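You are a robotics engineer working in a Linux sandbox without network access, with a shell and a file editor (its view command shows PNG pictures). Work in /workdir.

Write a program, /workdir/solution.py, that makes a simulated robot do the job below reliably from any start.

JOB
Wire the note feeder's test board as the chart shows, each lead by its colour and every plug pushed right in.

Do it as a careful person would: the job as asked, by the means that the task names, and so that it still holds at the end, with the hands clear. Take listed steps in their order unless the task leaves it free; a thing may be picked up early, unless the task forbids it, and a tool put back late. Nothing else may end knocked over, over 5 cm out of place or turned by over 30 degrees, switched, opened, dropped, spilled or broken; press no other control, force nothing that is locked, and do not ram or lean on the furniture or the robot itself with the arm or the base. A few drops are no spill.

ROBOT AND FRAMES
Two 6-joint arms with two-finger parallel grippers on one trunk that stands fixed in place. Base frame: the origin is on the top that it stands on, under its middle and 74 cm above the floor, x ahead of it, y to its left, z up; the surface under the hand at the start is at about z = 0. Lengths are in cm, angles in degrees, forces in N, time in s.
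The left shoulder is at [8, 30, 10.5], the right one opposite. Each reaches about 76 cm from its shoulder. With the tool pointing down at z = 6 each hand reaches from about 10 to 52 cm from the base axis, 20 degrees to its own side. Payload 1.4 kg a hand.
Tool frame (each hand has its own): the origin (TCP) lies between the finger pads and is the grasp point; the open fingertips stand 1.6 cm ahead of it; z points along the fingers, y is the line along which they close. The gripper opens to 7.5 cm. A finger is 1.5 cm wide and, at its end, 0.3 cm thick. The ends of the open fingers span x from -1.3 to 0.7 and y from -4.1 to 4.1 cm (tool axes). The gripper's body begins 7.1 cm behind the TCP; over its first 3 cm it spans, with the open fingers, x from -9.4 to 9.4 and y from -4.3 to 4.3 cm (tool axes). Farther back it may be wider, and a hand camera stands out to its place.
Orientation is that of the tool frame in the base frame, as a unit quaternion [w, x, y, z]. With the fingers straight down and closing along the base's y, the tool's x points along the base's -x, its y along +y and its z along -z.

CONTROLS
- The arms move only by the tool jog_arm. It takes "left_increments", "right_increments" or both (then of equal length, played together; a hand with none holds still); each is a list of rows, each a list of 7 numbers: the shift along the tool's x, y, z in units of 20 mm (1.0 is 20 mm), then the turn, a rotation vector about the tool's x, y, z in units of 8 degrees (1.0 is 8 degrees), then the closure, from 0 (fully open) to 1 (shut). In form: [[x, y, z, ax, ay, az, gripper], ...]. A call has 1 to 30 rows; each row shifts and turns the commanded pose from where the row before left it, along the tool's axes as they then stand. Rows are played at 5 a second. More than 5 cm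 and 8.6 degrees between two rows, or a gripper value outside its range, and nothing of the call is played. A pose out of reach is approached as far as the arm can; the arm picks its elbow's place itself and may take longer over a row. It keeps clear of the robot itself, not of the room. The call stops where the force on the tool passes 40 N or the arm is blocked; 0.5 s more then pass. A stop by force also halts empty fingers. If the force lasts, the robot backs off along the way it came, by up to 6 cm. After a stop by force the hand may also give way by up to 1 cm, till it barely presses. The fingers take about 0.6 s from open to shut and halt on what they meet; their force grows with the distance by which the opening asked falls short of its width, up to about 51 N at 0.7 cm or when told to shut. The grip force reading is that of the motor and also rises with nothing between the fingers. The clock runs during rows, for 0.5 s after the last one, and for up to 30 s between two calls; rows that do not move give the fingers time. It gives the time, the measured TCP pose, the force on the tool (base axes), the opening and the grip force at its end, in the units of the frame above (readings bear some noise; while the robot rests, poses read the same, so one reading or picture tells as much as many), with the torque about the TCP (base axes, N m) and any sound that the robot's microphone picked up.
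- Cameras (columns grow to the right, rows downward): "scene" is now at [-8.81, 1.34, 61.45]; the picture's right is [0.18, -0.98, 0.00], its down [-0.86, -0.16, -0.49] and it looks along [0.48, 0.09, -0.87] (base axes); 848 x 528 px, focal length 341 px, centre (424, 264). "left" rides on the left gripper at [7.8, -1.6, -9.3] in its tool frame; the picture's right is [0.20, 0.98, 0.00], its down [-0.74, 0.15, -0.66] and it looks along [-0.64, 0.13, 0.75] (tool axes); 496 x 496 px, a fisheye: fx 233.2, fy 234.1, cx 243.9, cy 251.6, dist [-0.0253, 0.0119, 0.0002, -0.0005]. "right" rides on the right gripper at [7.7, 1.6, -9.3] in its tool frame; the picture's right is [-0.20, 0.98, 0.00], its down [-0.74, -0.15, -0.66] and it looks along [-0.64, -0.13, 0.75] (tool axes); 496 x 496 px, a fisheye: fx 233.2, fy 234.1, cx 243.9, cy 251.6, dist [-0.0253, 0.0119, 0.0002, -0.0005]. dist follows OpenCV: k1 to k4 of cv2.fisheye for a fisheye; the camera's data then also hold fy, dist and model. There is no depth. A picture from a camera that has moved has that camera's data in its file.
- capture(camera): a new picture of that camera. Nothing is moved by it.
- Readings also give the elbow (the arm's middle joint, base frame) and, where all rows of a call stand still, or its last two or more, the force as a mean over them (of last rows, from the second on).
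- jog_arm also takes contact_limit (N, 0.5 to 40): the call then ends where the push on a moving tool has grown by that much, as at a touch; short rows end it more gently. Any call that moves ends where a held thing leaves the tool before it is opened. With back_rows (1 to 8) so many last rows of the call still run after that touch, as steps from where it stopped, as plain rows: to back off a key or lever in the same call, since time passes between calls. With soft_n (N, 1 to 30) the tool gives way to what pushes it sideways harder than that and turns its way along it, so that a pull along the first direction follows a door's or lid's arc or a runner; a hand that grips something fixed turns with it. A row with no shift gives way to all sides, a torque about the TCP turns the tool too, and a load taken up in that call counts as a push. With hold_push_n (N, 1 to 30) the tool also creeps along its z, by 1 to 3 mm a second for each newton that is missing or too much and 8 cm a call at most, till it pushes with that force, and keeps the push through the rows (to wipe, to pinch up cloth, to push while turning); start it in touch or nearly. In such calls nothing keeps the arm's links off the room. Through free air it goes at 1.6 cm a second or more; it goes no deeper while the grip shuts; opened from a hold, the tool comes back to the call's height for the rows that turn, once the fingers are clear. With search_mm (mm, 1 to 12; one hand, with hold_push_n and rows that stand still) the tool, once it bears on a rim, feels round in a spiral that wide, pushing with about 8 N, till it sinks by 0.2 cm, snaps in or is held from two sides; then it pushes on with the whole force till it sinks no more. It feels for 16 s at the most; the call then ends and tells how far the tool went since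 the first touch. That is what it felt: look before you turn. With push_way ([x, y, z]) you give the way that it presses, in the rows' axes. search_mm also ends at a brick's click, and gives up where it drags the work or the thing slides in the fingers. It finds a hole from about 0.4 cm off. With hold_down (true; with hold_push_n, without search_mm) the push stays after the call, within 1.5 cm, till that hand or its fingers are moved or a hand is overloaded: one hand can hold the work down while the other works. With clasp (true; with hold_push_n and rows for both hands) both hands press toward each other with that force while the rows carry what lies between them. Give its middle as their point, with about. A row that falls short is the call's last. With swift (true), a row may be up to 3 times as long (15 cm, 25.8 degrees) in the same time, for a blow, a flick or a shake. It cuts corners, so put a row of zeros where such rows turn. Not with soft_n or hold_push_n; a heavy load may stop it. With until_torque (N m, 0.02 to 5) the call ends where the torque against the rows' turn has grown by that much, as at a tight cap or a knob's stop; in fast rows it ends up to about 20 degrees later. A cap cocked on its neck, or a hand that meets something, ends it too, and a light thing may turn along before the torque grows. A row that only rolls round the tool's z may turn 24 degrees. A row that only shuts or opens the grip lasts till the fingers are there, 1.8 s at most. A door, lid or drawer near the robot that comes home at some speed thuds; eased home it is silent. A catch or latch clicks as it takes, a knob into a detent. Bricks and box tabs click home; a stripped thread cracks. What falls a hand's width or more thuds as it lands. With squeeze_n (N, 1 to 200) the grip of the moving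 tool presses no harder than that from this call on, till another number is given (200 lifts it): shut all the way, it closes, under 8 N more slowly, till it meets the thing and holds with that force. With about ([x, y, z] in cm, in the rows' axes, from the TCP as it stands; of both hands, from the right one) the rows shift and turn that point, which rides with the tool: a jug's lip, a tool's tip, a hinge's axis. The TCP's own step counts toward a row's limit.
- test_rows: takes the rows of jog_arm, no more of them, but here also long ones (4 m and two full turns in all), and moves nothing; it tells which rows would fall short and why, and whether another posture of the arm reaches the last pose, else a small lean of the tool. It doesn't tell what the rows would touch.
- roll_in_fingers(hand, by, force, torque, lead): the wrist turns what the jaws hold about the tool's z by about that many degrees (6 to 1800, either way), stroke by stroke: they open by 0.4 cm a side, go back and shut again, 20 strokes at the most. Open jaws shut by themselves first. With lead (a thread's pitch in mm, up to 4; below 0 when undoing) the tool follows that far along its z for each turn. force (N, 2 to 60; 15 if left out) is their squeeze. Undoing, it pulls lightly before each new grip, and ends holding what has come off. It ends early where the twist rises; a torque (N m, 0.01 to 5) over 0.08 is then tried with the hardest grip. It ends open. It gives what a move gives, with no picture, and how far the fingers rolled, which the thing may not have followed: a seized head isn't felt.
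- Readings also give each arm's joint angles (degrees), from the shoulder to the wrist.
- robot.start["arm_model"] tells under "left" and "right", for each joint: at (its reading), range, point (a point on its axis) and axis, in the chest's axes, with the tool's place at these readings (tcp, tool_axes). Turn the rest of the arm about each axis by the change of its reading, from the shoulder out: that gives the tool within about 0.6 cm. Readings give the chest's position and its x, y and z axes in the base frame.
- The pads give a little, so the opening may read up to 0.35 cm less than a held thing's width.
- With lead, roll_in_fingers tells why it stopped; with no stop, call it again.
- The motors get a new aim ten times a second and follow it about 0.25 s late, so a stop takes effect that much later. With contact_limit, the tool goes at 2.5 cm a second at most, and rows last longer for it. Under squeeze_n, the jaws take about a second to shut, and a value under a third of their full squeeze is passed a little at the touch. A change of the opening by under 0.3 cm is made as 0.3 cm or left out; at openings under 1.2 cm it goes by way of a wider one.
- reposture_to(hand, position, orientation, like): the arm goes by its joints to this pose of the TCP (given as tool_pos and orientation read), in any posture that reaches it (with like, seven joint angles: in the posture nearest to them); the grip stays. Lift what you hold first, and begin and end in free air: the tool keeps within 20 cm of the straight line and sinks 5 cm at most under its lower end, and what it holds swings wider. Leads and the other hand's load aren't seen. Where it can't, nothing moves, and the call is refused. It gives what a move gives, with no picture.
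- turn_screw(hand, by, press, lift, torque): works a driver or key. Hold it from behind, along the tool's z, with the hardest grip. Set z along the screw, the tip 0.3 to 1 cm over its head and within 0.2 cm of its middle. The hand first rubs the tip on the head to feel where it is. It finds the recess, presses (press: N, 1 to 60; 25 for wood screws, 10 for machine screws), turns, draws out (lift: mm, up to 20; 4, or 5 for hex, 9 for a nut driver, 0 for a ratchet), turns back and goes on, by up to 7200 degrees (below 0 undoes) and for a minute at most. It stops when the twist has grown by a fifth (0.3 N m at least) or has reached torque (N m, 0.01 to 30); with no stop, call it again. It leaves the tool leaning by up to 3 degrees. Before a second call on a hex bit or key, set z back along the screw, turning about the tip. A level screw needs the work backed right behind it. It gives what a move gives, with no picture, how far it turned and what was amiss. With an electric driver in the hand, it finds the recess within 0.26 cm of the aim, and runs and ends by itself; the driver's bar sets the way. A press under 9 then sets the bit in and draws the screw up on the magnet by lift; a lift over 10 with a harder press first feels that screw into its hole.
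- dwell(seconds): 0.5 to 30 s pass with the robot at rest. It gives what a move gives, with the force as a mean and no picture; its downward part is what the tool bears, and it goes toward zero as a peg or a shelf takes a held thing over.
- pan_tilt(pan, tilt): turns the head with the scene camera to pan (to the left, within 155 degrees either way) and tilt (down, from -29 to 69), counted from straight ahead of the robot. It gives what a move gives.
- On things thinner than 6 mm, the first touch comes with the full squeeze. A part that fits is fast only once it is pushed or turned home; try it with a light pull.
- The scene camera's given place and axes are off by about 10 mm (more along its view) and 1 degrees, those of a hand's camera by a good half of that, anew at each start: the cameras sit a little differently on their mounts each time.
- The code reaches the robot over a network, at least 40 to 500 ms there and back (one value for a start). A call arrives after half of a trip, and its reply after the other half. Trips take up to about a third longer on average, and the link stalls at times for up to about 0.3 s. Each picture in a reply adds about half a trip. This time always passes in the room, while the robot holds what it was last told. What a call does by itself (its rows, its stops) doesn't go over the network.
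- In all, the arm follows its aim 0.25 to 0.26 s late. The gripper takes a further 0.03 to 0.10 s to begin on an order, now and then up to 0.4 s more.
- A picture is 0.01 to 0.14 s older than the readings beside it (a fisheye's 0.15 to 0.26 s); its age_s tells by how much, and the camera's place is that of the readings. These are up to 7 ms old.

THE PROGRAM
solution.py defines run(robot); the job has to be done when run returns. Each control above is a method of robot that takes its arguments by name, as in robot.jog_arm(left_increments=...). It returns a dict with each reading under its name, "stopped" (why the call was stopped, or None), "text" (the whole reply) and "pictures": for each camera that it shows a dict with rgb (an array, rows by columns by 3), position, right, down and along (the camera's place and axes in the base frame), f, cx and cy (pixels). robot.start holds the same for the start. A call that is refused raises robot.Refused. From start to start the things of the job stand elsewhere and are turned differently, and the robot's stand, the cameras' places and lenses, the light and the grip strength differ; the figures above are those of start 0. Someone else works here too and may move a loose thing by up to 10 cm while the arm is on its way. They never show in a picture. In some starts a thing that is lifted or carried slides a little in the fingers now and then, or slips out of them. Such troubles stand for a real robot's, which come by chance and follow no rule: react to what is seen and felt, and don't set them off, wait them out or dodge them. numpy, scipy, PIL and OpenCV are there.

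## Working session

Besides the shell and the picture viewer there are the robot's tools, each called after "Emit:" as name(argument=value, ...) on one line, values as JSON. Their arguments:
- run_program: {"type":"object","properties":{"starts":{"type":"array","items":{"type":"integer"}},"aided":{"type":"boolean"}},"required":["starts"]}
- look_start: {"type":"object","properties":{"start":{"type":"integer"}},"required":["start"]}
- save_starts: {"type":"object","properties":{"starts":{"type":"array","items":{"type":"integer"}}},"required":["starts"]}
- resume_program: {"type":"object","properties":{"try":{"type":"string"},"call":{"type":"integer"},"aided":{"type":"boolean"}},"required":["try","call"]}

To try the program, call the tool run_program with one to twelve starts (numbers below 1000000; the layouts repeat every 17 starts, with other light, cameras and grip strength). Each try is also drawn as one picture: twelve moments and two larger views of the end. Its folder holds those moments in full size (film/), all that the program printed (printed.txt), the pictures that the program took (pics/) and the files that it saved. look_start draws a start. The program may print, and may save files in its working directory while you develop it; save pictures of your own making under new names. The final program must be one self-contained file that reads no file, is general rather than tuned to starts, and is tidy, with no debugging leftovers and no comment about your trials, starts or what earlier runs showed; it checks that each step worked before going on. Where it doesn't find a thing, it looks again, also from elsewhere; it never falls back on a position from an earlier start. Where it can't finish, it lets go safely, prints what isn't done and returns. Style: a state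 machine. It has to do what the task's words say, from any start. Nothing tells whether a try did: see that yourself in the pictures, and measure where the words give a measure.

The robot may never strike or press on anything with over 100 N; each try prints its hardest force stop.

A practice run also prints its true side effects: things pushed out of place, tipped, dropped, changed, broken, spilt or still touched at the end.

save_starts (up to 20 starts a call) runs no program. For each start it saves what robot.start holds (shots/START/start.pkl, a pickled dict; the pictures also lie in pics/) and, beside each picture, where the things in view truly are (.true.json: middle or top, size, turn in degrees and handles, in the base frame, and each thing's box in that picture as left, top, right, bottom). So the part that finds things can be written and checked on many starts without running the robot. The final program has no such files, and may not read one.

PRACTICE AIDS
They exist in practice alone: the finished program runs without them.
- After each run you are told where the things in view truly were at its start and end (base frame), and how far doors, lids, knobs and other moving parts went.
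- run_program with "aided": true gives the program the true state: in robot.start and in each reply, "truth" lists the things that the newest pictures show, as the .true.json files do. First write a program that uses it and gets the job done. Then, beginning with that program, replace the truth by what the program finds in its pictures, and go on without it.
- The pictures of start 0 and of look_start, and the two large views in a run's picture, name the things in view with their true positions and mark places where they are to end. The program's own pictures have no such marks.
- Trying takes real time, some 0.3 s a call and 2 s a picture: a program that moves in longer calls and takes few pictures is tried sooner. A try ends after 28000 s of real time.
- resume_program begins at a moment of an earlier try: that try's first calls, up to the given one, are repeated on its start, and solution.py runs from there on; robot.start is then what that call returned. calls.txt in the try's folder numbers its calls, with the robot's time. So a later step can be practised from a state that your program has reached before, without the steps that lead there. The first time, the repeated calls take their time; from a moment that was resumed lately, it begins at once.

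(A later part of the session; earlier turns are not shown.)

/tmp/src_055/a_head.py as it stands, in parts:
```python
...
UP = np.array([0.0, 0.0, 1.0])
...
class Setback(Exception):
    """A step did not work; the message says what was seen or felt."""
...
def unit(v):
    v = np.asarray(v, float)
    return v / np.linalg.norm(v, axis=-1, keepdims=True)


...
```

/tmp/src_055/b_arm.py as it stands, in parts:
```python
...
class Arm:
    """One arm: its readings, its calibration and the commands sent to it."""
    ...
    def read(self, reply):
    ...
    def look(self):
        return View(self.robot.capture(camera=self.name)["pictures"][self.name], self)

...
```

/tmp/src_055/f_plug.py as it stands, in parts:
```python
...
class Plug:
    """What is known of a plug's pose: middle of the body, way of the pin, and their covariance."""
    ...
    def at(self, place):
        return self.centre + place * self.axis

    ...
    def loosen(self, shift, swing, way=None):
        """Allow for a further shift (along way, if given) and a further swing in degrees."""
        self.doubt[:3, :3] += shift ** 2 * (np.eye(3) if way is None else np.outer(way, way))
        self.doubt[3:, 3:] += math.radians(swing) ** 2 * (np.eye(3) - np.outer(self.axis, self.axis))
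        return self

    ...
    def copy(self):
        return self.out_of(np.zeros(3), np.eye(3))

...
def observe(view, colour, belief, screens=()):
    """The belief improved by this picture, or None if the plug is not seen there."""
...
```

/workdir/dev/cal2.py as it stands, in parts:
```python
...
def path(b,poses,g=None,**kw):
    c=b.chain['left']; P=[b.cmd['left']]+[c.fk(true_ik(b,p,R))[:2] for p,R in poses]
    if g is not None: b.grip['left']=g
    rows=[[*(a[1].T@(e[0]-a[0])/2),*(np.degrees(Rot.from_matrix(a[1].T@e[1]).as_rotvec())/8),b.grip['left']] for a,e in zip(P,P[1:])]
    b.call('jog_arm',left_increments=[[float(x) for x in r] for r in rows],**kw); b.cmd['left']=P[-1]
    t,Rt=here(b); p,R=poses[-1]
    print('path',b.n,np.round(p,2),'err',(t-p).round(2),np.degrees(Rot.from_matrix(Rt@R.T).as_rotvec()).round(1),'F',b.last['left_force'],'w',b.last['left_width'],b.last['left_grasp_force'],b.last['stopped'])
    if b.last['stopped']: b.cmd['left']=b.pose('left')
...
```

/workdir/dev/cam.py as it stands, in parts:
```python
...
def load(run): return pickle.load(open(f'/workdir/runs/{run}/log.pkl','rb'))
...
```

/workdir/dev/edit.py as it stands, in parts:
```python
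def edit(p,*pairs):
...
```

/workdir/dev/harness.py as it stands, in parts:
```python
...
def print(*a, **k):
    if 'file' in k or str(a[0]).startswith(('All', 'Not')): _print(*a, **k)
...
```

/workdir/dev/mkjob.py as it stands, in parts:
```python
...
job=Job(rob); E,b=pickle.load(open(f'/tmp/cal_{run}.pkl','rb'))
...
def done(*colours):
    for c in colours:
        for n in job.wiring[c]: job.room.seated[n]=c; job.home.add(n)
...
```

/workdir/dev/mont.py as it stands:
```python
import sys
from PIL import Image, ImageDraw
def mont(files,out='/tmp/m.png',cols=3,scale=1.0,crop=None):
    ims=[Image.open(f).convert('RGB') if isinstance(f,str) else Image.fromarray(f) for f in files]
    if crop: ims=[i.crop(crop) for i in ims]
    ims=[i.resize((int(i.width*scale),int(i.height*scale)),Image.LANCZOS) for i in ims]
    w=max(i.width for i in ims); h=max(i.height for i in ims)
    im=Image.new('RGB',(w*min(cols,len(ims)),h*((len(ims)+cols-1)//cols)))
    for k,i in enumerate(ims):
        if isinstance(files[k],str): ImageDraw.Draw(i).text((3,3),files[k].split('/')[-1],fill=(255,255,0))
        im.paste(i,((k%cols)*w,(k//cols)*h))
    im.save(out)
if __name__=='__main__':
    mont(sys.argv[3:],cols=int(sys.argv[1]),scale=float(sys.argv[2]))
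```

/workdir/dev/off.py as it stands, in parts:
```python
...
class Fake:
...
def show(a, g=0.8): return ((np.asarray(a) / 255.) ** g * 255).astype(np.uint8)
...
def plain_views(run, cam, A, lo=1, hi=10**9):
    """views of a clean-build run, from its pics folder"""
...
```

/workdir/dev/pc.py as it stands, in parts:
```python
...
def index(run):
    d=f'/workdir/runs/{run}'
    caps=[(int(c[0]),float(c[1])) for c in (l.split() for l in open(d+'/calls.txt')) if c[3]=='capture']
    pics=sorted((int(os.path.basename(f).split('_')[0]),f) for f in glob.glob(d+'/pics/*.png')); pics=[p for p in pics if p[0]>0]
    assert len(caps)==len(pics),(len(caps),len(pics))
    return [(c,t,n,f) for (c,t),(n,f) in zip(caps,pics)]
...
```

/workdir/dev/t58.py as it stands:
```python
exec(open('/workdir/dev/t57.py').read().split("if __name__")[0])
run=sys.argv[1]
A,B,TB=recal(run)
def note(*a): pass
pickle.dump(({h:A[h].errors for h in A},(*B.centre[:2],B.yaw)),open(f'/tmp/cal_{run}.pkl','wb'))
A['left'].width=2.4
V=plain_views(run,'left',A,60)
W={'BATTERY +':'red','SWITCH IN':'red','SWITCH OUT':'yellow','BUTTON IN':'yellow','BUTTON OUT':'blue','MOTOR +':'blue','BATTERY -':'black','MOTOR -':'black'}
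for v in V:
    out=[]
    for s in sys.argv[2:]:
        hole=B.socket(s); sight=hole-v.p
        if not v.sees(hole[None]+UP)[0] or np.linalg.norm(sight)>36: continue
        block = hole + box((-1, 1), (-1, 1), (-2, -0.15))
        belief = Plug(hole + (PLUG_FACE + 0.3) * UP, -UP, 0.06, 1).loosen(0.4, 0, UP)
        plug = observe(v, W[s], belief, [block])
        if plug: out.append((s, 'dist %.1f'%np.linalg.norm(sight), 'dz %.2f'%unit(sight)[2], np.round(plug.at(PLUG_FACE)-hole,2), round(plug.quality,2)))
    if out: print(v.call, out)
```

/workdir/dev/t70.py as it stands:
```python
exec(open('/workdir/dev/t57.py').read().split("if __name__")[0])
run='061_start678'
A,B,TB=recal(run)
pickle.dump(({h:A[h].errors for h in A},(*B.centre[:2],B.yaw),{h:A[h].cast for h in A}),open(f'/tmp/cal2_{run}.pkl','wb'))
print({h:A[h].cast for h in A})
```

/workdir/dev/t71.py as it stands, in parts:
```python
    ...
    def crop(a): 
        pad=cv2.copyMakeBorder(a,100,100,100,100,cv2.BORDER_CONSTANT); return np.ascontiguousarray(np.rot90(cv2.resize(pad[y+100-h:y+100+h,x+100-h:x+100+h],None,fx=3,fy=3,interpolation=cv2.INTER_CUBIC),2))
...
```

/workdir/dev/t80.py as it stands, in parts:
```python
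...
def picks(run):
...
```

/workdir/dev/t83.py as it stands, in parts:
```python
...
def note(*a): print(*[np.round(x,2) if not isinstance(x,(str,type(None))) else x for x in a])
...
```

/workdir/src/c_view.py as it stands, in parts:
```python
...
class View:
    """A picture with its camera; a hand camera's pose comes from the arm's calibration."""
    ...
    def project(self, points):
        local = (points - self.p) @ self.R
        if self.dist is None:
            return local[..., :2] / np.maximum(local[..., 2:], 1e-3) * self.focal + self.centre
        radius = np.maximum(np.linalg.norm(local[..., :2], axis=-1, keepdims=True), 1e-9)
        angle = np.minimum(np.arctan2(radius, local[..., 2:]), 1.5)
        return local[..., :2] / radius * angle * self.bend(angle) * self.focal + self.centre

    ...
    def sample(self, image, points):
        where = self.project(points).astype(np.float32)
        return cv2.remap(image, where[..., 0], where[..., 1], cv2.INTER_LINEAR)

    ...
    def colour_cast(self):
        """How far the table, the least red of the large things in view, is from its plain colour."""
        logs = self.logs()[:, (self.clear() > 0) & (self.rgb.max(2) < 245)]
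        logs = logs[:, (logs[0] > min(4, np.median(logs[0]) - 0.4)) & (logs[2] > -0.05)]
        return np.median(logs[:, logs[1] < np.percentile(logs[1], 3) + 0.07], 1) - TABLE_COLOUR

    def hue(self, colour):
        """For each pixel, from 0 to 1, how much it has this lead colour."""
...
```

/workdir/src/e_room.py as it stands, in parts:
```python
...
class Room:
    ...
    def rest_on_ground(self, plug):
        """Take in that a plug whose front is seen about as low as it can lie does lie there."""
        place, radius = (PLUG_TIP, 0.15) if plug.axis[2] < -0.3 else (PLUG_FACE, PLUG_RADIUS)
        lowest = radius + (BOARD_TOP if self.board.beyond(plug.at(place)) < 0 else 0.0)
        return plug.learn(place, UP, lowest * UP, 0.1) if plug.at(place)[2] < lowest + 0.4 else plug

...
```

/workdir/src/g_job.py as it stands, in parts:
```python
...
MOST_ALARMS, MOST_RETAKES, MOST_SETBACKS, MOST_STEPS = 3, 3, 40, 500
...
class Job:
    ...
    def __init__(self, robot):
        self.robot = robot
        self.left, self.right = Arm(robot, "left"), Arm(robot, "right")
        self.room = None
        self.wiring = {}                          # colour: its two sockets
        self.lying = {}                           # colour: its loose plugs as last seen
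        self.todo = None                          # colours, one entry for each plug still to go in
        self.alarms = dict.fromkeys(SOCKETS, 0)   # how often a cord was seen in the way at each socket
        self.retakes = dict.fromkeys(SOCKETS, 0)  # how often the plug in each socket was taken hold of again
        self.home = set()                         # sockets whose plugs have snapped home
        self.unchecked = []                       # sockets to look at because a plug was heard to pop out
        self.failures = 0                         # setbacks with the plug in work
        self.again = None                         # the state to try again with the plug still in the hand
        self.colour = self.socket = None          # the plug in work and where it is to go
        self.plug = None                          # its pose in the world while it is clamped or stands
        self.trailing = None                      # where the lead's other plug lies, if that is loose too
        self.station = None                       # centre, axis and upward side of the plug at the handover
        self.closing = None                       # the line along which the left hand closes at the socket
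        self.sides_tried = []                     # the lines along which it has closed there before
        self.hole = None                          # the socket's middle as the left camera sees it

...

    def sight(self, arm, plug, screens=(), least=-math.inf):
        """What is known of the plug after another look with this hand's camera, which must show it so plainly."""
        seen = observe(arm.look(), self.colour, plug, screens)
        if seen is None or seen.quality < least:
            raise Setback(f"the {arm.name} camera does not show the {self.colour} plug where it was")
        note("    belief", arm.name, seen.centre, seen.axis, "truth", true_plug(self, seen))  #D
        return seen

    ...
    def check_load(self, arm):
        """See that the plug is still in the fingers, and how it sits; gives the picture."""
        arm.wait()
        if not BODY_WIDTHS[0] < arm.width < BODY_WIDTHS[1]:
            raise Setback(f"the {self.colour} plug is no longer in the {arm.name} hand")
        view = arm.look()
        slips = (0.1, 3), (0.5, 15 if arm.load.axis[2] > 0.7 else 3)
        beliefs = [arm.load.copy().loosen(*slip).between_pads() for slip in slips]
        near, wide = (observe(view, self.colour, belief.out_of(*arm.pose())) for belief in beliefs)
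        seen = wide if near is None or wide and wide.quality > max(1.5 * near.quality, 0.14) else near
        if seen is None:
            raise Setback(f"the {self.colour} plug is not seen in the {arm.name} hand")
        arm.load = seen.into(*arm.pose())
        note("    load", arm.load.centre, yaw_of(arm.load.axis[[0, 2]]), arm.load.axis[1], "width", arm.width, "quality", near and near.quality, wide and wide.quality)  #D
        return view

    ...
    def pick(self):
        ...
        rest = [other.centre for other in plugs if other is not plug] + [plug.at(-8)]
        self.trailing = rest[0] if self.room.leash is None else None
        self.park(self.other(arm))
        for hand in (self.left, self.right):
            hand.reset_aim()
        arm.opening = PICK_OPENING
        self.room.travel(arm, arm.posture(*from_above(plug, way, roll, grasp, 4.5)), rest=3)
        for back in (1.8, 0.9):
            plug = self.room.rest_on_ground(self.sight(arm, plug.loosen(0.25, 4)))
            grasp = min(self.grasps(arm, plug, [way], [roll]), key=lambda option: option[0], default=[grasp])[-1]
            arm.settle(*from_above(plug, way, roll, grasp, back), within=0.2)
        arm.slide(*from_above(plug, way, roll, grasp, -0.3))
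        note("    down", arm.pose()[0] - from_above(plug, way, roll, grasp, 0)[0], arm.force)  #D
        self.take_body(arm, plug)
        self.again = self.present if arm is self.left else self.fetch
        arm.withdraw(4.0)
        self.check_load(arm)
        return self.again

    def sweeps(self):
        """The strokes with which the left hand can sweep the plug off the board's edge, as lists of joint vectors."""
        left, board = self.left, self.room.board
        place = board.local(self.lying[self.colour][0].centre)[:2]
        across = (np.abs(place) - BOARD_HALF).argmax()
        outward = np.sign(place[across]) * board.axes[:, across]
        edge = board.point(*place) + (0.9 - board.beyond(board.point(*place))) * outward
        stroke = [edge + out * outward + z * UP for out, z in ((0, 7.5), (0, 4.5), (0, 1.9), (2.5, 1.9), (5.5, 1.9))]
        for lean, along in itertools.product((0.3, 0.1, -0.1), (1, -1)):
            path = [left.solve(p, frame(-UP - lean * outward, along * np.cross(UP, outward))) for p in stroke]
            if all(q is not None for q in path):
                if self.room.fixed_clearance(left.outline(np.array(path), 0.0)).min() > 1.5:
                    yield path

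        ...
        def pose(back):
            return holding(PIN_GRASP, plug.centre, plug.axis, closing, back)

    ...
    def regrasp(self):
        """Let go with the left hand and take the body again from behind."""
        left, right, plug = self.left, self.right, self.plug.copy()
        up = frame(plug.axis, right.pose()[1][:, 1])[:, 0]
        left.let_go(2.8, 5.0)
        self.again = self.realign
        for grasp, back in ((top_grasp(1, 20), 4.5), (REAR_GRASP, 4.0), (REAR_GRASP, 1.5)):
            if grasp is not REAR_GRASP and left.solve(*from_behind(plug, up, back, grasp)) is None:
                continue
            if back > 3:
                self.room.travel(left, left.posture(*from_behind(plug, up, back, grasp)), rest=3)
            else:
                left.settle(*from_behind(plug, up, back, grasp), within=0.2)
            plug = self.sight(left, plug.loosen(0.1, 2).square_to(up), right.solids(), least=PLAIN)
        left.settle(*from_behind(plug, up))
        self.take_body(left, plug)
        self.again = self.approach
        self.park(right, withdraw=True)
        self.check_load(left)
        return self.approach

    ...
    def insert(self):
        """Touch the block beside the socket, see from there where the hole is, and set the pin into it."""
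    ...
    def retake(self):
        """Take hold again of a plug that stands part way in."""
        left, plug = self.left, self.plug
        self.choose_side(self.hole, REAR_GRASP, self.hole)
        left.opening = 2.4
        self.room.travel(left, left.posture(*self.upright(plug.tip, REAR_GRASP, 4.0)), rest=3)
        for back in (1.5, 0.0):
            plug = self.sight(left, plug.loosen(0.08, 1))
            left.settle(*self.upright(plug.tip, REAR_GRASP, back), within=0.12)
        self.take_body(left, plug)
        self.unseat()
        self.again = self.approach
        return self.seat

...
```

View /tmp/m.png

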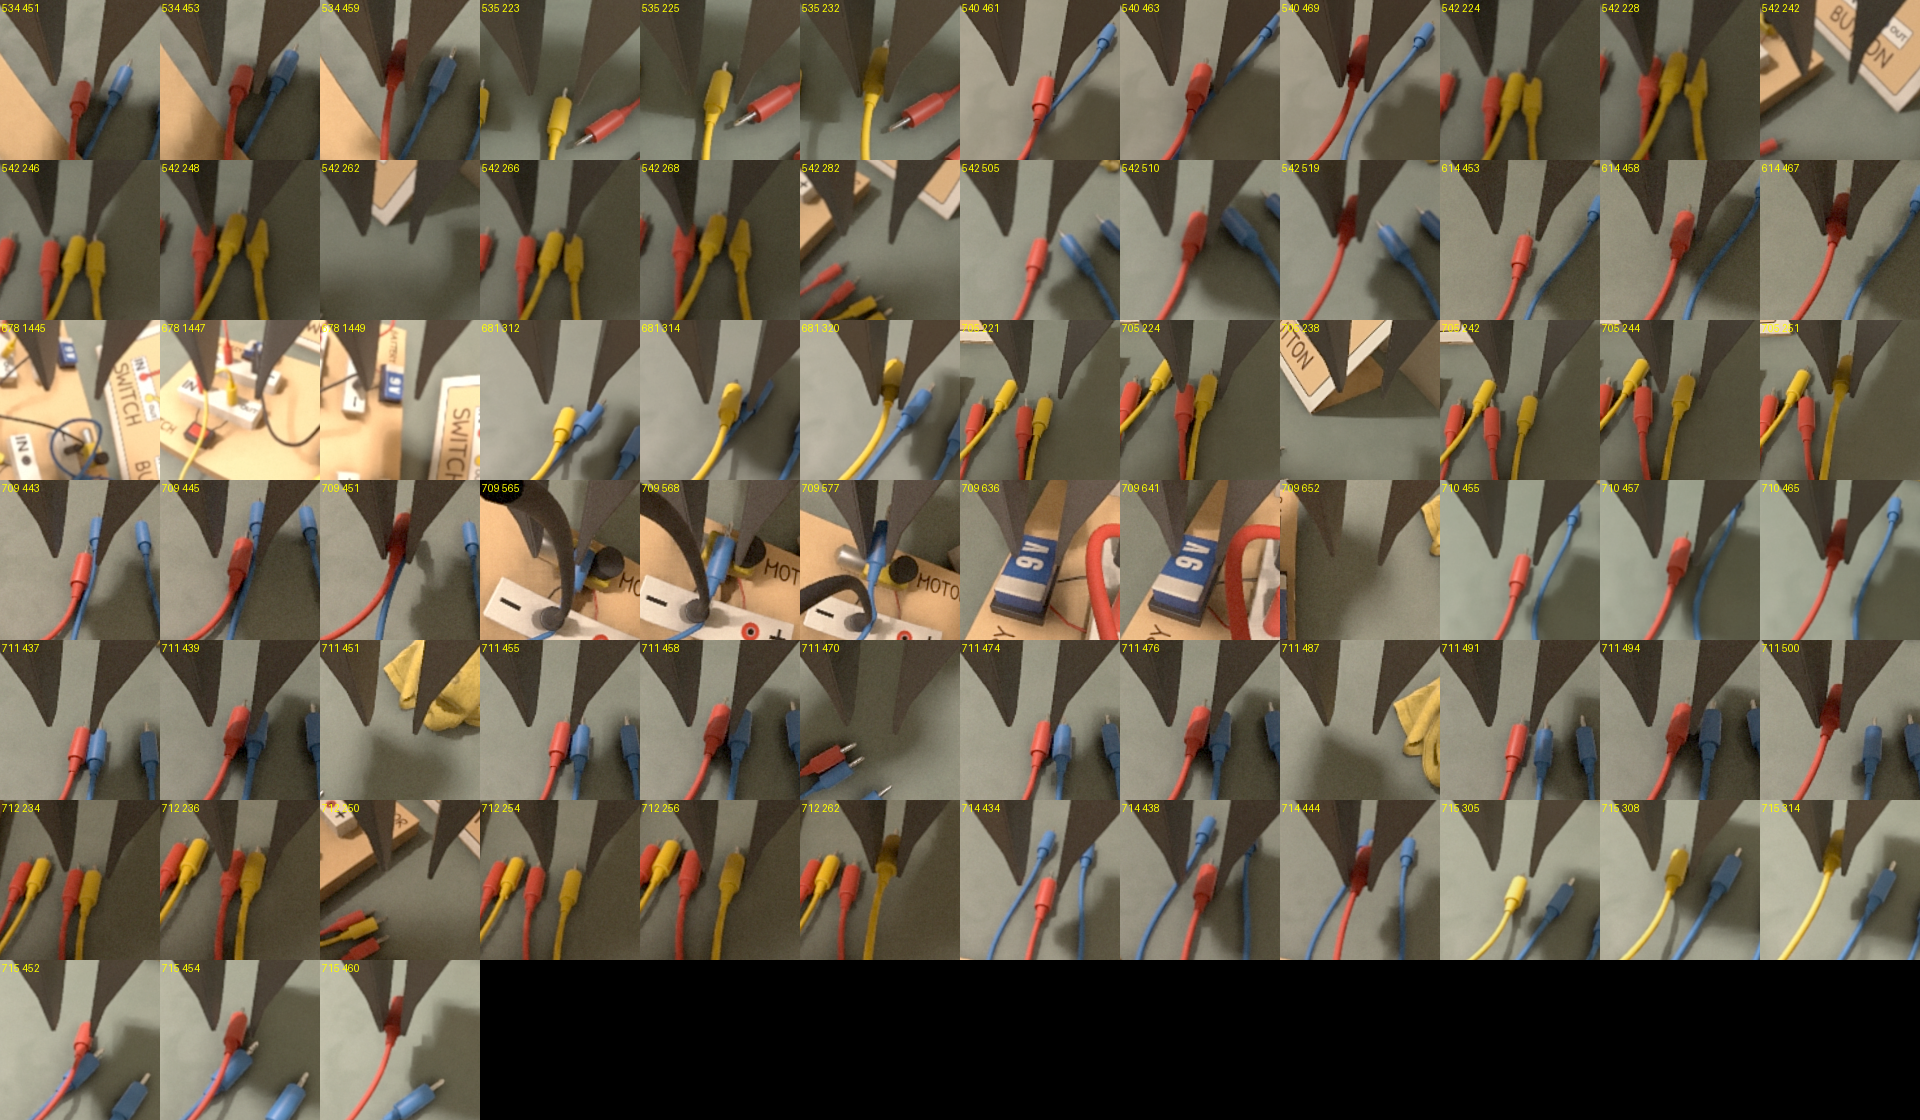

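```bash
cd /workdir; cat > dev/t81.py <<'E'
"""stray cord detector on the pick pictures of the clean runs"""
exec(open('/workdir/dev/t80.py').read().split("if __name__")[0])
st=pickle.load(open('/workdir/shots/709/start.pkl','rb')); A={h:Arm(Fake(st),h) for h in ('left','right')}
rows=[]
for d in sorted(glob.glob('/workdir/runs/0[56][0-9]_*')):
    run=os.path.basename(d)
    if run[:3] not in sys.argv[1].split(','): continue
    for h in A:
        A[h].cast=np.zeros(3); A[h].width=7.5
        try: A[h].cast=plain_views(run,h,A,0,0)[0].colour_cast()
        except IndexError: A[h].width=4.0; A[h].cast=np.median([v.colour_cast() for v in plain_views(run,h,A,1,40)[:4]],0)
    for P in picks(run):
        cam=P[1][3].split('_')[-1][:-4]; A[cam].width=2.1
        v=plain_views(run,cam,A,P[0][2],P[0][2])
        if not v: continue
        v=v[0]; p,R=A[cam].pose(v.q); tip=p+R@(-0.1,0,5.6); ax=unit(np.cross(R[:,1],UP)); best=None
        c=v.project(tip).round().astype(int)
        n={k:int((v.hue(k)[c[1]-20:c[1]+20,c[0]-16:c[0]+16]>0.6).sum()) for k in ('red','yellow','blue')}
        cols=[k for k in n if n[k]>60] or ['black']
        for k in cols:
            for s in (1,-1):
                o=observe(v,k,Plug(tip+0.8*s*ax,s*ax,0.5,6))
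                if o and (best is None or o.quality-0.1*math.dist(o.at(-0.8),tip)>best[0]): best=(o.quality-0.1*math.dist(o.at(-0.8),tip),k,o)
        if best: rows.append((run,P[0][0],P[0][3],best[1],best[2].centre,best[2].axis,v.p,v.R,A[cam].cast.copy()))
pickle.dump(rows,open(f'/tmp/pickfits_{sys.argv[1][:3]}.pkl','wb')); print(len(rows))
E
(OMP_NUM_THREADS=1 python3 dev/t81.py 054,064 & OMP_NUM_THREADS=1 python3 dev/t81.py 061,053; wait)
```

```text
198
233
```

```bash
cd /workdir; cat > dev/t82.py <<'E'
exec(open('/workdir/dev/off.py').read())
class FA: pass
def stray(view, plug, colour):
    side = unit(np.cross(UP, plug.axis))
    lines = np.array([np.linspace(-2 * side, 2 * side, 41) + plug.at(along) - 0.4 * UP for along in (-1.4, -0.8, -0.2)])
    thin = ndimage.white_tophat(view.sample(view.hue(colour), lines), (1, 8))
    return thin[:, 9:-9].max(1)
out=[]
for g in ('054','061'):
    for run,call,f,col,c,ax,p,R,cast in pickle.load(open(f'/tmp/pickfits_{g}.pkl','rb')):
        pic=json.load(open(f[:-3]+'json')); pic['rgb']=cv2.imread(f)[...,::-1].copy(); v=View(pic); v.arm=FA(); v.arm.cast=cast; v.p,v.R=p,R
        P=Plug(c,ax)
        for k in ('red','yellow','blue','black'):
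            if k!=col:
                s=stray(v,P,k); out.append((k,np.sort(s)[-1],np.sort(s)[-2],run,call,col,f,v.project(c)))
for k in ('red','yellow','blue','black'):
    o=sorted([x for x in out if x[0]==k],key=lambda x:-x[1])[:12]; print(k,[(round(float(x[1]),2),round(float(x[2]),2),x[3][-3:],x[4],x[5]) for x in o])
ims=[]
for x in sorted([x for x in out if x[0]!='black'],key=lambda x:-x[1])[:24]:
    c=x[7].round().astype(int); im=Image.fromarray(show(cv2.imread(x[6])[...,::-1],0.7)).crop((c[0]-40,c[1]-40,c[0]+40,c[1]+40)).resize((240,240),Image.LANCZOS).rotate(180)
    ImageDraw.Draw(im).text((2,2),f'{x[3][-3:]} {x[4]} {x[5]} sees {x[0]} {x[1]:.2f} {x[2]:.2f}',fill=(255,255,0)); ims.append(np.array(im))
mont(ims,cols=6,out='/tmp/m.png')
E
python3 dev/t82.py
```

```text
red [(0.4, 0.38, '540', 223, 'yellow'), (0.36, 0.02, '542', 266, 'yellow'), (0.27, 0.16, '513', 214, 'yellow'), (0.26, 0.0, '523', 222, 'yellow'), (0.11, 0.0, '513', 70, 'black'), (0.11, 0.0, '615', 226, 'yellow'), (0.1, 0.0, '714', 70, 'black'), (0.08, 0.01, '614', 157, 'black'), (0.07, 0.01, '709', 565, 'blue'), (0.07, 0.02, '542', 246, 'yellow'), (0.06, 0.0, '712', 70, 'black'), (0.05, 0.05, '709', 636, 'blue')]
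yellow [(0.25, 0.0, '712', 234, 'red'), (0.04, 0.0, '709', 149, 'black'), (0.01, 0.0, '711', 72, 'black'), (0.0, 0.0, '532', 148, 'black'), (0.0, 0.0, '532', 227, 'black'), (0.0, 0.0, '532', 484, 'red'), (0.0, 0.0, '532', 562, 'red'), (0.0, 0.0, '532', 632, 'blue'), (0.0, 0.0, '532', 715, 'blue'), (0.0, 0.0, '533', 72, 'black'), (0.0, 0.0, '533', 148, 'black'), (0.0, 0.0, '533', 368, 'red')]
blue [(1.0, 1.0, '709', 443, 'red'), (1.0, 0.97, '681', 312, 'yellow'), (0.99, 0.73, '528', 327, 'yellow'), (0.98, 0.9, '523', 445, 'red'), (0.97, 0.91, '540', 461, 'red'), (0.43, 0.0, '715', 452, 'red'), (0.3, 0.04, '524', 470, 'red'), (0.25, 0.0, '524', 492, 'red'), (0.2, 0.08, '711', 474, 'red'), (0.14, 0.09, '711', 437, 'red'), (0.13, 0.01, '711', 455, 'red'), (0.06, 0.0, '513', 214, 'yellow')]
black [(1.0, 0.9, '532', 484, 'red'), (1.0, 1.0, '532', 562, 'red'), (1.0, 0.97, '533', 368, 'red'), (1.0, 1.0, '533', 451, 'red'), (1.0, 1.0, '536', 470, 'red'), (1.0, 0.92, '537', 383, 'red'), (1.0, 0.98, '537', 459, 'red'), (1.0, 1.0, '538', 468, 'red'), (1.0, 1.0, '539', 460, 'red'), (1.0, 0.93, '541', 394, 'red'), (1.0, 1.0, '541', 466, 'red'), (1.0, 1.0, '542', 505, 'red')]
```

View /tmp/m.png

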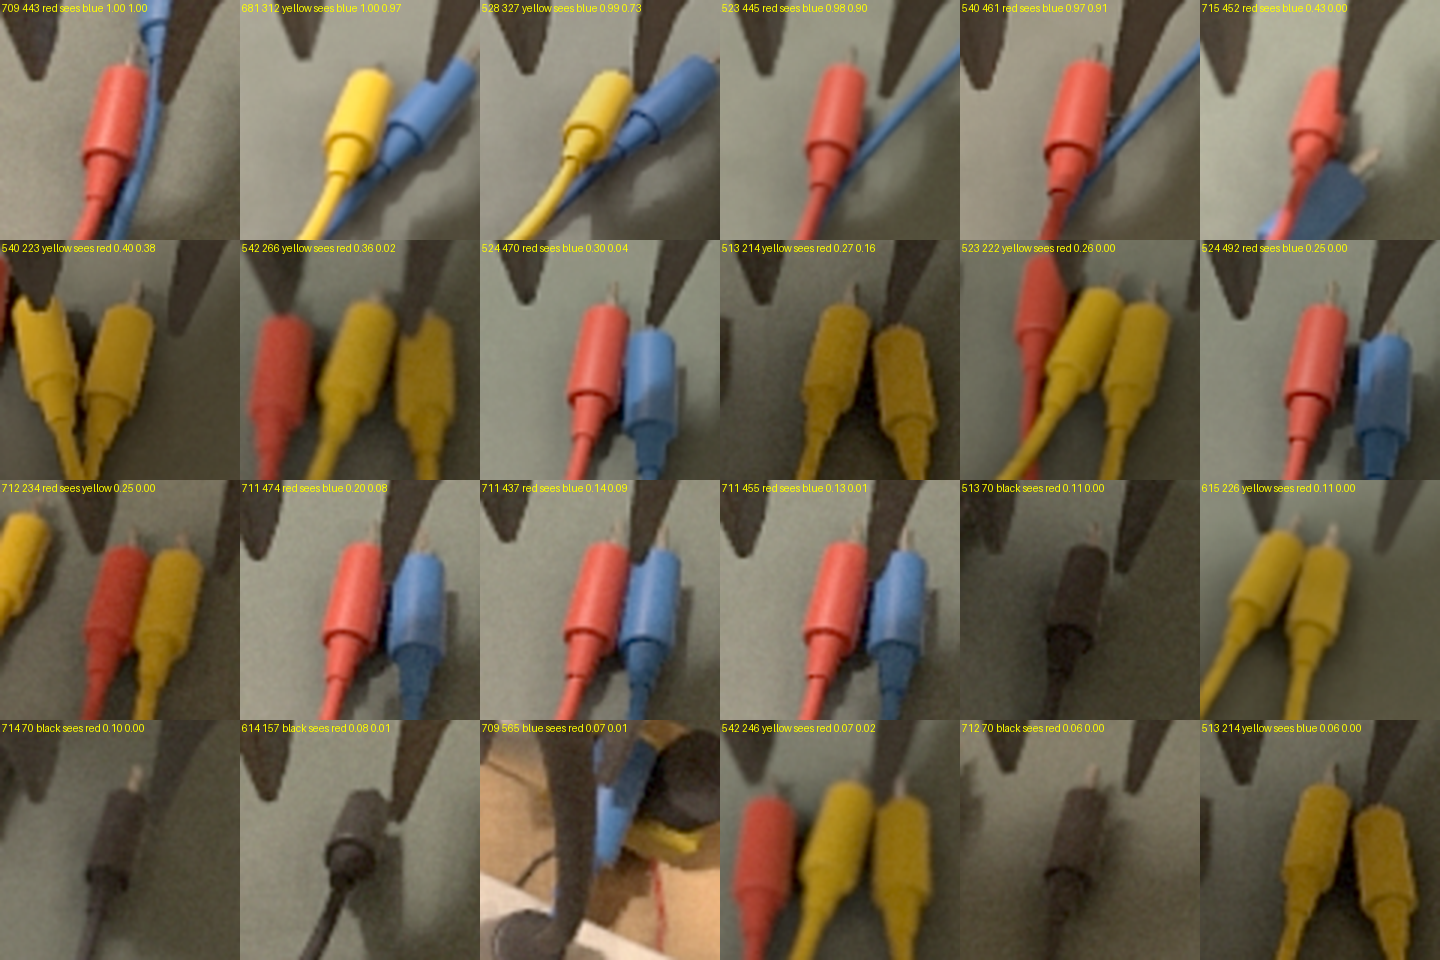

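```bash
cd /workdir; rm -rf /tmp/src_064; cp -r src /tmp/src_064
python3 - <<'E'
import sys
sys.path.insert(0,'/workdir/dev'); from edit import edit
edit('g_job.py',
('''    def sight(self, arm, plug, screens=(), least=-math.inf):
        """What is known of the plug after another look with this hand's camera, which must show it so plainly."""
        seen = observe(arm.look(), self.colour, plug, screens)
        if seen is None or seen.quality < least:
            raise Setback(f"the {arm.name} camera does not show the {self.colour} plug where it was")
        note("    belief", arm.name, seen.centre''','''    def sight(self, view, plug, screens=(), least=-math.inf):
        """What is known of the plug after this view, which must show it so plainly."""
        seen = observe(view, self.colour, plug, screens)
        if seen is None or seen.quality < least:
            raise Setback(f"the {view.arm.name} camera does not show the {self.colour} plug where it was")
        note("    belief", view.arm.name, seen.centre'''),
('''            plug = self.room.rest_on_ground(self.sight(arm, plug.loosen(0.25, 4)))
''','''            view = arm.look()
            plug = self.room.rest_on_ground(self.sight(view, plug.loosen(0.25, 4)))
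            self.give_way(view, plug)
'''),
('self.sight(left, plug.loosen(0.1, 2)','self.sight(left.look(), plug.loosen(0.1, 2)'),
('self.sight(left, plug.loosen(0.08, 1))','self.sight(left.look(), plug.loosen(0.08, 1))'),
('''    def sweeps(self):
''','''    def give_way(self, view, plug):
        """Let another lead go first if its cord runs along this plug, for the fingers would pinch them both.

        A black cord is not looked for: the plug's shadow is too like it.
        """
        side = unit(np.cross(UP, plug.axis))
        lines = [plug.at(along) - 0.4 * UP + np.linspace(-2 * side, 2 * side, 41) for along in (-1.3, -0.8, -0.3)]
        for colour in sorted(set(self.todo) - {self.colour, "black"}):
            thin = ndimage.white_tophat(view.sample(view.hue(colour), np.array(lines)), (1, 8))
            note("    stray", colour, thin[:, 9:-9].max(1))  #D
            if thin[:, 9:-9].max(1).min() > 0.6 and self.ways_given < MOST_ALARMS:
                self.ways_given += 1
                self.todo.insert(0, self.todo.pop(self.todo.index(colour)))
                raise Setback(f"the {colour} cord lies against the {self.colour} plug")

    def sweeps(self):
'''),
('''        self.retakes = dict''','''        self.ways_given = 0                       # how often a plug has had to wait for another lead
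        self.retakes = dict'''))
E
sed -i 's/for along in (-1.4, -0.8, -0.2)/for along in (-1.3, -0.8, -0.3)/; s/np.sort(s)\[-1\],np.sort(s)\[-2\]/np.sort(s)[0],np.sort(s)[-1]/' dev/t82.py; python3 dev/t82.py | cut -c1-330
sed -i "s/^run=.*/run=sys.argv[1]/" dev/t70.py; time python3 dev/t70.py 064_start709; sed -n 428,446p runs/064_start709/calls.txt; cat dev/build.sh; grep -n "RESUME" -r dev/*.py | grep -v "^dev/t" | head
```

```text
red [(0.04, 0.06, '709', 636, 'blue'), (0.04, 0.27, '513', 214, 'yellow'), (0.01, 0.03, '709', 565, 'blue'), (0.0, 0.05, '709', 658, 'blue'), (0.0, 0.0, '532', 148, 'black'), (0.0, 0.0, '532', 227, 'black'), (0.0, 0.0, '532', 299, 'yellow'), (0.0, 0.0, '532', 319, 'yellow'), (0.0, 0.0, '532', 418, 'yellow'), (0.0, 0.0, '532', 63
yellow [(0.0, 0.0, '532', 148, 'black'), (0.0, 0.0, '532', 227, 'black'), (0.0, 0.0, '532', 484, 'red'), (0.0, 0.0, '532', 562, 'red'), (0.0, 0.0, '532', 632, 'blue'), (0.0, 0.0, '532', 715, 'blue'), (0.0, 0.0, '533', 72, 'black'), (0.0, 0.0, '533', 148, 'black'), (0.0, 0.0, '533', 368, 'red'), (0.0, 0.0, '533', 451, 'red'), (0.
blue [(0.99, 1.0, '709', 443, 'red'), (0.69, 0.99, '528', 327, 'yellow'), (0.63, 1.0, '523', 445, 'red'), (0.33, 1.0, '540', 461, 'red'), (0.1, 1.0, '681', 312, 'yellow'), (0.04, 0.3, '524', 470, 'red'), (0.0, 0.0, '532', 148, 'black'), (0.0, 0.0, '532', 227, 'black'), (0.0, 0.0, '532', 299, 'yellow'), (0.0, 0.0, '532', 319, 'ye
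black [(1.0, 1.0, '533', 451, 'red'), (1.0, 1.0, '536', 470, 'red'), (1.0, 1.0, '539', 460, 'red'), (1.0, 1.0, '710', 455, 'red'), (1.0, 1.0, '711', 491, 'red'), (1.0, 1.0, '712', 479, 'red'), (1.0, 1.0, '714', 434, 'red'), (1.0, 1.0, '513', 214, 'yellow'), (1.0, 1.0, '513', 361, 'red'), (1.0, 1.0, '517', 495, 'red'), (1.0, 1.0,
  pass left 14 87 0.53
  pass left 14 89 0.54
  pass left 14 89 0.54
  pass left 14 89 0.54
  pass left 14 89 0.54
  calibrated left 14 89 0.72 [-0.08 -0.06  0.1   0.27  0.13  0.19 -0.   -0.44  0.4   1.53 -1.35  0.5   0.    0.    0.02  0.28 -0.5  -0.    0.24  0.34  0.4  -0.31  0.07]
left 8.6 s [ 0.54 -0.92  0.  ] -0.18526106672574372
  pass right 12 81 0.51
  pass right 12 95 0.53
  pass right 12 95 0.53
  pass right 12 95 0.52
  pass right 12 95 0.52
  calibrated right 12 95 0.74 [-0.26  0.53 -0.12  0.14  0.17  0.16 -0.31  0.17  0.07 -1.81 -1.04  3.15 -1.65 -0.87  0.28 -0.28 -0.58 -0.01 -0.21 -0.07 -0.04  0.11  0.04]
right 6.4 s [ 0.54 -0.92  0.  ] -0.18526106672574372
{'left': array([0.07, 0.06, 0.03]), 'right': array([0.12, 0.05, 0.03])}
428 706.6 s jog_arm
429 707.5 s reposture_to
430 708.8 s jog_arm
431 710.0 s jog_arm
432 710.8 s jog_arm
433 711.7 s jog_arm
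434 712.7 s jog_arm
435 713.8 s jog_arm
436 717.1 s jog_arm
437 717.1 s capture
438 720.6 s jog_arm
439 720.6 s capture
440 723.4 s reposture_to
441 724.1 s reposture_to
442 728.9 s jog_arm
443 729.0 s capture
444 730.8 s jog_arm
445 730.8 s capture
446 732.2 s jog_arm
#!/bin/bash
# build.sh clean : the program alone;  build.sh [python lines...] : with the development harness
cd /workdir
if [ "$1" = clean ]; then cat src/[a-z]_*.py | grep -v '#D$' > solution.py; else cat src/[a-z]_*.py dev/harness.py > solution.py; for l in "$@"; do echo "$l" >> solution.py; done; fi
python3 -c "import ast;ast.parse(open('/workdir/solution.py').read())"
dev/harness.py:62:LIMIT = 99; RESUME = None
dev/harness.py:69:        if RESUME:
dev/harness.py:70:            name, plain = pickle.loads(zlib.decompress(base64.b64decode(RESUME[min(RESUME, key=lambda t: abs(t - robot.start['time']))]))); job = _alive(plain, r); job.survey = getattr(job, name)
dev/mk403.py:21:print('RESUME =',{0:base64.b64encode(zlib.compress(pickle.dumps(('dev_start',_plain(job))))).decode()})
dev/mkjob.py:1:"""mkjob.py run 'setup code' 'dev_start body': RESUME line for a clean run (needs /tmp/cal_<run>.pkl from t58.py)"""
dev/mkjob.py:23:print('RESUME =',{0:base64.b64encode(zlib.compress(pickle.dumps(('dev_start',_plain(job))))).decode()})
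dev/res.py:1:"""res.py run:call ... -> prints a RESUME line (keyed by the robot's time at that call)"""
dev/res.py:7:print('RESUME='+repr(R))
real	0m16.445s
user	0m16.518s
sys	0m0.083s
```

```bash
cd /workdir; python3 - <<'E'
import pickle
E,b,C=pickle.load(open('/tmp/cal2_064_start709.pkl','rb')); pickle.dump((E,b),open('/tmp/cal_064_start709.pkl','wb'))
E
cat > /tmp/setup709.py <<'E'
E,b,C=pickle.load(open('/tmp/cal2_064_start709.pkl','rb'))
job.left.cast,job.right.cast=C['left'],C['right']
done('black','yellow'); job.room.seated['BATTERY +']='red'; job.home.add('BATTERY +')
job.colour='red'; job.todo=['red','blue','blue']; job.left.opening=2.4
print(job.wiring,file=sys.stderr)
E
python3 dev/mkjob.py 064_start709 "$(cat /tmp/setup709.py)" 'left.reset_aim(); right.reset_aim()
self.lying = self.look_over(room.board.point(-28, 2))
return self.find' > /tmp/res709.py && bash dev/build.sh && cat /tmp/res709.py >> solution.py && python3 -c "import ast;ast.parse(open('/workdir/solution.py').read())"; sed -n 55,90p dev/harness.py
```

```text
        if x[0] == '$robot': return robot
        if x[0] == '$method': return x
        o = object.__new__(globals()[x[0][1:]]); vars(o).update({k: _alive(v, robot) for k, v in x[1].items()}); return o
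    if isinstance(x, dict): return {k: _alive(v, robot) for k, v in x.items()}
    if isinstance(x, (list, tuple)): return type(x)(_alive(v, robot) for v in x)
    return x
class _Enough(Exception): pass
LIMIT = 99; RESUME = None
def checkpoint(job, state):
    _states[job.robot.n] = pickle.dumps((state.__name__, _plain(job)))
    if job.room and len(job.home) >= LIMIT: raise _Enough
def run(robot):
    r = Logged(robot)
    try:
        if RESUME:
            name, plain = pickle.loads(zlib.decompress(base64.b64decode(RESUME[min(RESUME, key=lambda t: abs(t - robot.start['time']))]))); job = _alive(plain, r); job.survey = getattr(job, name)
            if getattr(job, 'again', None): job.again = getattr(job, job.again[1])
            for k, v in DEFAULTS.items(): vars(job).setdefault(k, v)
            for a in (job.left, job.right): vars(a).setdefault('aim_known', True)
            job.room.arms = (job.left, job.right)
            if MORE: globals()['LIMIT'] = len(job.home) + MORE
        else: job = Job(r)
        job.run()
    except _Enough: pass
    except Exception: note(traceback.format_exc()); raise
    finally: r.save()
DEFAULTS = {}; MORE = 0
def keep_cand(*a): pass
_print = print
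def print(*a, **k):
    if 'file' in k or str(a[0]).startswith(('All', 'Not')): _print(*a, **k)
ONLY = None
def restrict(job):
    if ONLY:
        for c in job.todo[:job.todo.index(ONLY[0])]:
            for n in job.wiring[c]: job.room.seated[n] = c
{'red': ['BATTERY +', 'SWITCH IN'], 'yellow': ['SWITCH OUT', 'BUTTON IN'], 'black': ['BATTERY -', 'MOTOR -'], 'blue': ['MOTOR +', 'BUTTON OUT']}
```

Emit:
resume_program(try="064_start709", call=435, aided=false)

```text
start 709: the program ran to its end; ended at 1116 s after 254 calls; force stops 0; side effects: none; picture: runs/066_start709/film.png
truly, at the start (base frame, cm): red lead middle [25.2, -1.8, 0.3]; red plug middle [33.6, 3.1, 0.6], turned 101.0 degrees; red plug middle [34.9, -0.6, 0.6], turned -67.0 degrees; yellow lead middle [27.9, -6.7, 0.3]; yellow plug middle [37.5, -4.5, 0.6], turned 87.0 degrees; yellow plug middle [37.5, -8.5, 0.6], turned -82.0 degrees; blue lead middle [40.5, 52.2, 0.3]; blue plug middle [36.3, 61.0, 0.6], turned -178.0 degrees; blue plug middle [40.2, 61.9, 0.6], turned 25.0 degrees; black lead middle [34.9, -18.4, 0.3]; black plug middle [43.3, -13.4, 0.6], turned 98.0 degrees; black plug middle [44.6, -17.2, 0.6], turned -59.0 degrees; test board middle [30.0, 26.2, 3.0], turned -100.0 degrees; wiring chart middle [59.5, 21.3, 13.3], turned -87.0 degrees
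truly, at the end (base frame, cm): red lead middle [36.0, 37.2, 13.0]; red plug middle [29.0, 37.6, 5.8], turned -11.0 degrees; red plug middle [34.9, 36.5, 5.8], turned -52.0 degrees; yellow lead middle [27.0, 27.2, 14.5]; yellow plug middle [25.9, 19.8, 5.8], turned 67.0 degrees; yellow plug middle [28.3, 33.6, 5.8], turned 49.0 degrees; blue lead middle [28.5, 17.8, 11.9]; blue plug middle [31.1, 14.8, 5.8], turned -16.0 degrees; blue plug middle [25.2, 15.9, 5.8], turned -101.0 degrees; black lead middle [31.6, 25.7, 13.8]; black plug middle [31.8, 18.8, 5.8], turned 78.0 degrees; black plug middle [34.2, 32.6, 5.8], turned 52.0 degrees; test board middle [30.0, 26.2, 3.0], turned -100.0 degrees; yellow t-shirt middle [46.6, 82.8, 3.2], its own corners (two of the hem, then the upper outer ends) [[47.0, 74.9, 0.1], [46.2, 82.1, 0.1], [56.4, 87.7, 0.1], [38.9, 77.3, 0.1]], the middle of its top edge [48.8, 91.2, 0.5], 20% lying open
All eight plugs are in.
```

```bash
cd /workdir; grep -E "STATE|SETBACK|stray|!!|pick|swing" runs/066_start709/notes.txt | cut -c1-170
```

```text
STATE dev_start red None call 0 t 713.8
STATE find red None call 4 t 718.7
STATE pick red None call 6 t 723.6
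  pick left [35.59 55.99  0.58] [-0.15  0.99  0.02] -1 0 173.05 cost 1.22 False
    stray blue [1.   1.   0.99]
SETBACK pick the blue cord lies against the red plug
STATE recover red None call 10 t 734.0
STATE review red None call 15 t 739.6
STATE find red None call 15 t 739.6
STATE pick blue None call 17 t 743.6
  pick left [35.47 60.43  0.61] [-0.24  0.97 -0.01] -1 0 171.51 cost 0.52 False
    stray red [0. 0. 0.]
    stray red [0. 0. 0.]
STATE present blue None call 31 t 761.2
  swing [39.35 61.38  0.56] [20.22 -6.34  0.  ] [33.22 -2.95  0.  ]
STATE clamp blue None call 37 t 788.3
STATE regrasp blue None call 50 t 802.5
STATE approach blue None call 68 t 827.8
  swing [20.22 -6.34  0.  ] [20.22 -6.34  0.  ] [33.22 -2.95  0.  ]
STATE insert blue MOTOR + call 74 t 847.5
STATE seat blue MOTOR + call 80 t 858.3
STATE release blue MOTOR + call 92 t 873.2
STATE review blue MOTOR + call 96 t 877.1
STATE find blue MOTOR + call 96 t 877.1
STATE pick red MOTOR + call 100 t 887.2
  pick left [34.15 57.31  0.6 ] [ 0.1   0.99 -0.  ] -1 0 171.77 cost -0.23 False
    stray blue [0. 0. 0.]
    stray blue [0. 0. 0.]
STATE present red MOTOR + call 117 t 908.5
STATE clamp red MOTOR + call 119 t 916.2
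STATE regrasp red MOTOR + call 130 t 929.2
STATE approach red MOTOR + call 147 t 955.5
STATE insert red SWITCH IN call 149 t 962.9
STATE seat red SWITCH IN call 155 t 973.5
STATE release red SWITCH IN call 167 t 987.9
STATE review red SWITCH IN call 171 t 992.0
STATE find red SWITCH IN call 171 t 992.0
STATE pick blue SWITCH IN call 175 t 1002.8
  pick left [30.26  2.46  0.6 ] [-0.42 -0.91  0.  ] -1 0 172.12 cost -0.24 False
STATE present blue SWITCH IN call 187 t 1019.2
STATE clamp blue SWITCH IN call 188 t 1023.0
STATE regrasp blue SWITCH IN call 204 t 1040.8
STATE approach blue SWITCH IN call 222 t 1066.0
STATE insert blue BUTTON OUT call 224 t 1073.0
STATE seat blue BUTTON OUT call 234 t 1091.8
STATE release blue BUTTON OUT call 246 t 1106.2
STATE review blue BUTTON OUT call 250 t 1110.4
```

View /workdir/runs/066_start709/film.png

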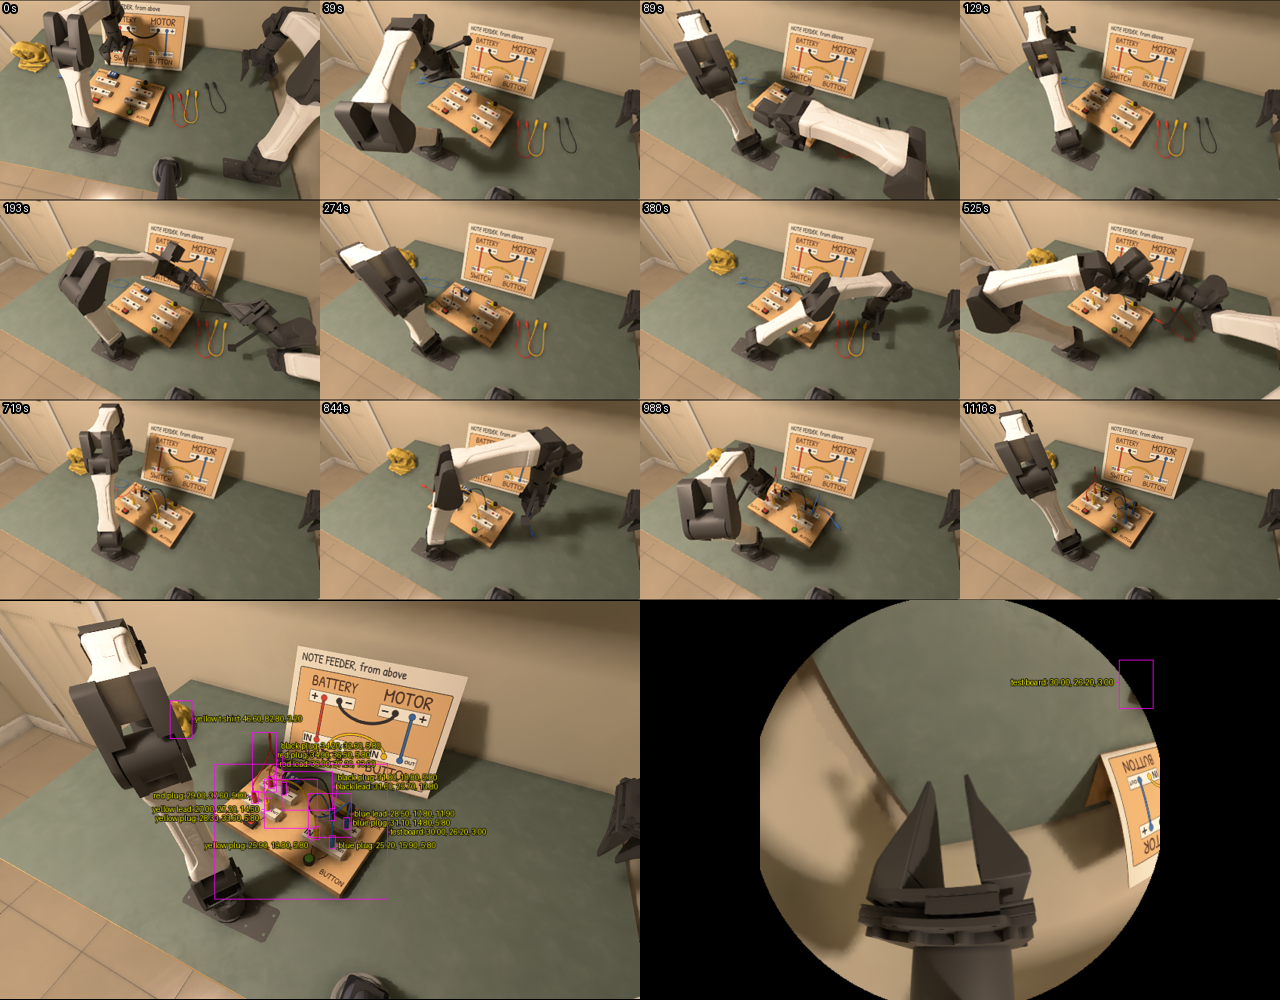

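```bash
cd /workdir; bash dev/build.sh clean; python3 dev/lint.py; awk 'length>120' solution.py | wc -l; grep -nE "note\(|#D|RESUME|truth|open\(" solution.py; diff /tmp/sol_064.py solution.py; cp solution.py /tmp/sol_067.py; md5sum solution.py
```

```text
0
1229a1230
>         self.ways_given = 0                       # how often a plug has had to wait for another lead
1286,1288c1287,1289
<     def sight(self, arm, plug, screens=(), least=-math.inf):
<         """What is known of the plug after another look with this hand's camera, which must show it so plainly."""
<         seen = observe(arm.look(), self.colour, plug, screens)
---
>     def sight(self, view, plug, screens=(), least=-math.inf):
>         """What is known of the plug after this view, which must show it so plainly."""
>         seen = observe(view, self.colour, plug, screens)
1290c1291
<             raise Setback(f"the {arm.name} camera does not show the {self.colour} plug where it was")
---
>             raise Setback(f"the {view.arm.name} camera does not show the {self.colour} plug where it was")
1480c1481,1483
<             plug = self.room.rest_on_ground(self.sight(arm, plug.loosen(0.25, 4)))
---
>             view = arm.look()
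>             plug = self.room.rest_on_ground(self.sight(view, plug.loosen(0.25, 4)))
>             self.give_way(view, plug)
1489a1493,1506
>     def give_way(self, view, plug):
>         """Let another lead go first if its cord runs along this plug, for the fingers would pinch them both.
> 
>         A black cord is not looked for: the plug's shadow is too like it.
>         """
>         side = unit(np.cross(UP, plug.axis))
>         lines = [plug.at(along) - 0.4 * UP + np.linspace(-2 * side, 2 * side, 41) for along in (-1.3, -0.8, -0.3)]
>         for colour in sorted(set(self.todo) - {self.colour, "black"}):
>             thin = ndimage.white_tophat(view.sample(view.hue(colour), np.array(lines)), (1, 8))
>             if thin[:, 9:-9].max(1).min() > 0.6 and self.ways_given < MOST_ALARMS:
>                 self.ways_given += 1
>                 self.todo.insert(0, self.todo.pop(self.todo.index(colour)))
>                 raise Setback(f"the {colour} cord lies against the {self.colour} plug")
> 
1664c1681
<             plug = self.sight(left, plug.loosen(0.1, 2).square_to(up), right.solids(), least=PLAIN)
---
>             plug = self.sight(left.look(), plug.loosen(0.1, 2).square_to(up), right.solids(), least=PLAIN)
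1918c1935
<             plug = self.sight(left, plug.loosen(0.08, 1))
---
>             plug = self.sight(left.look(), plug.loosen(0.08, 1))
9d57eeadc1de137128ae364ca2712618  solution.py
```

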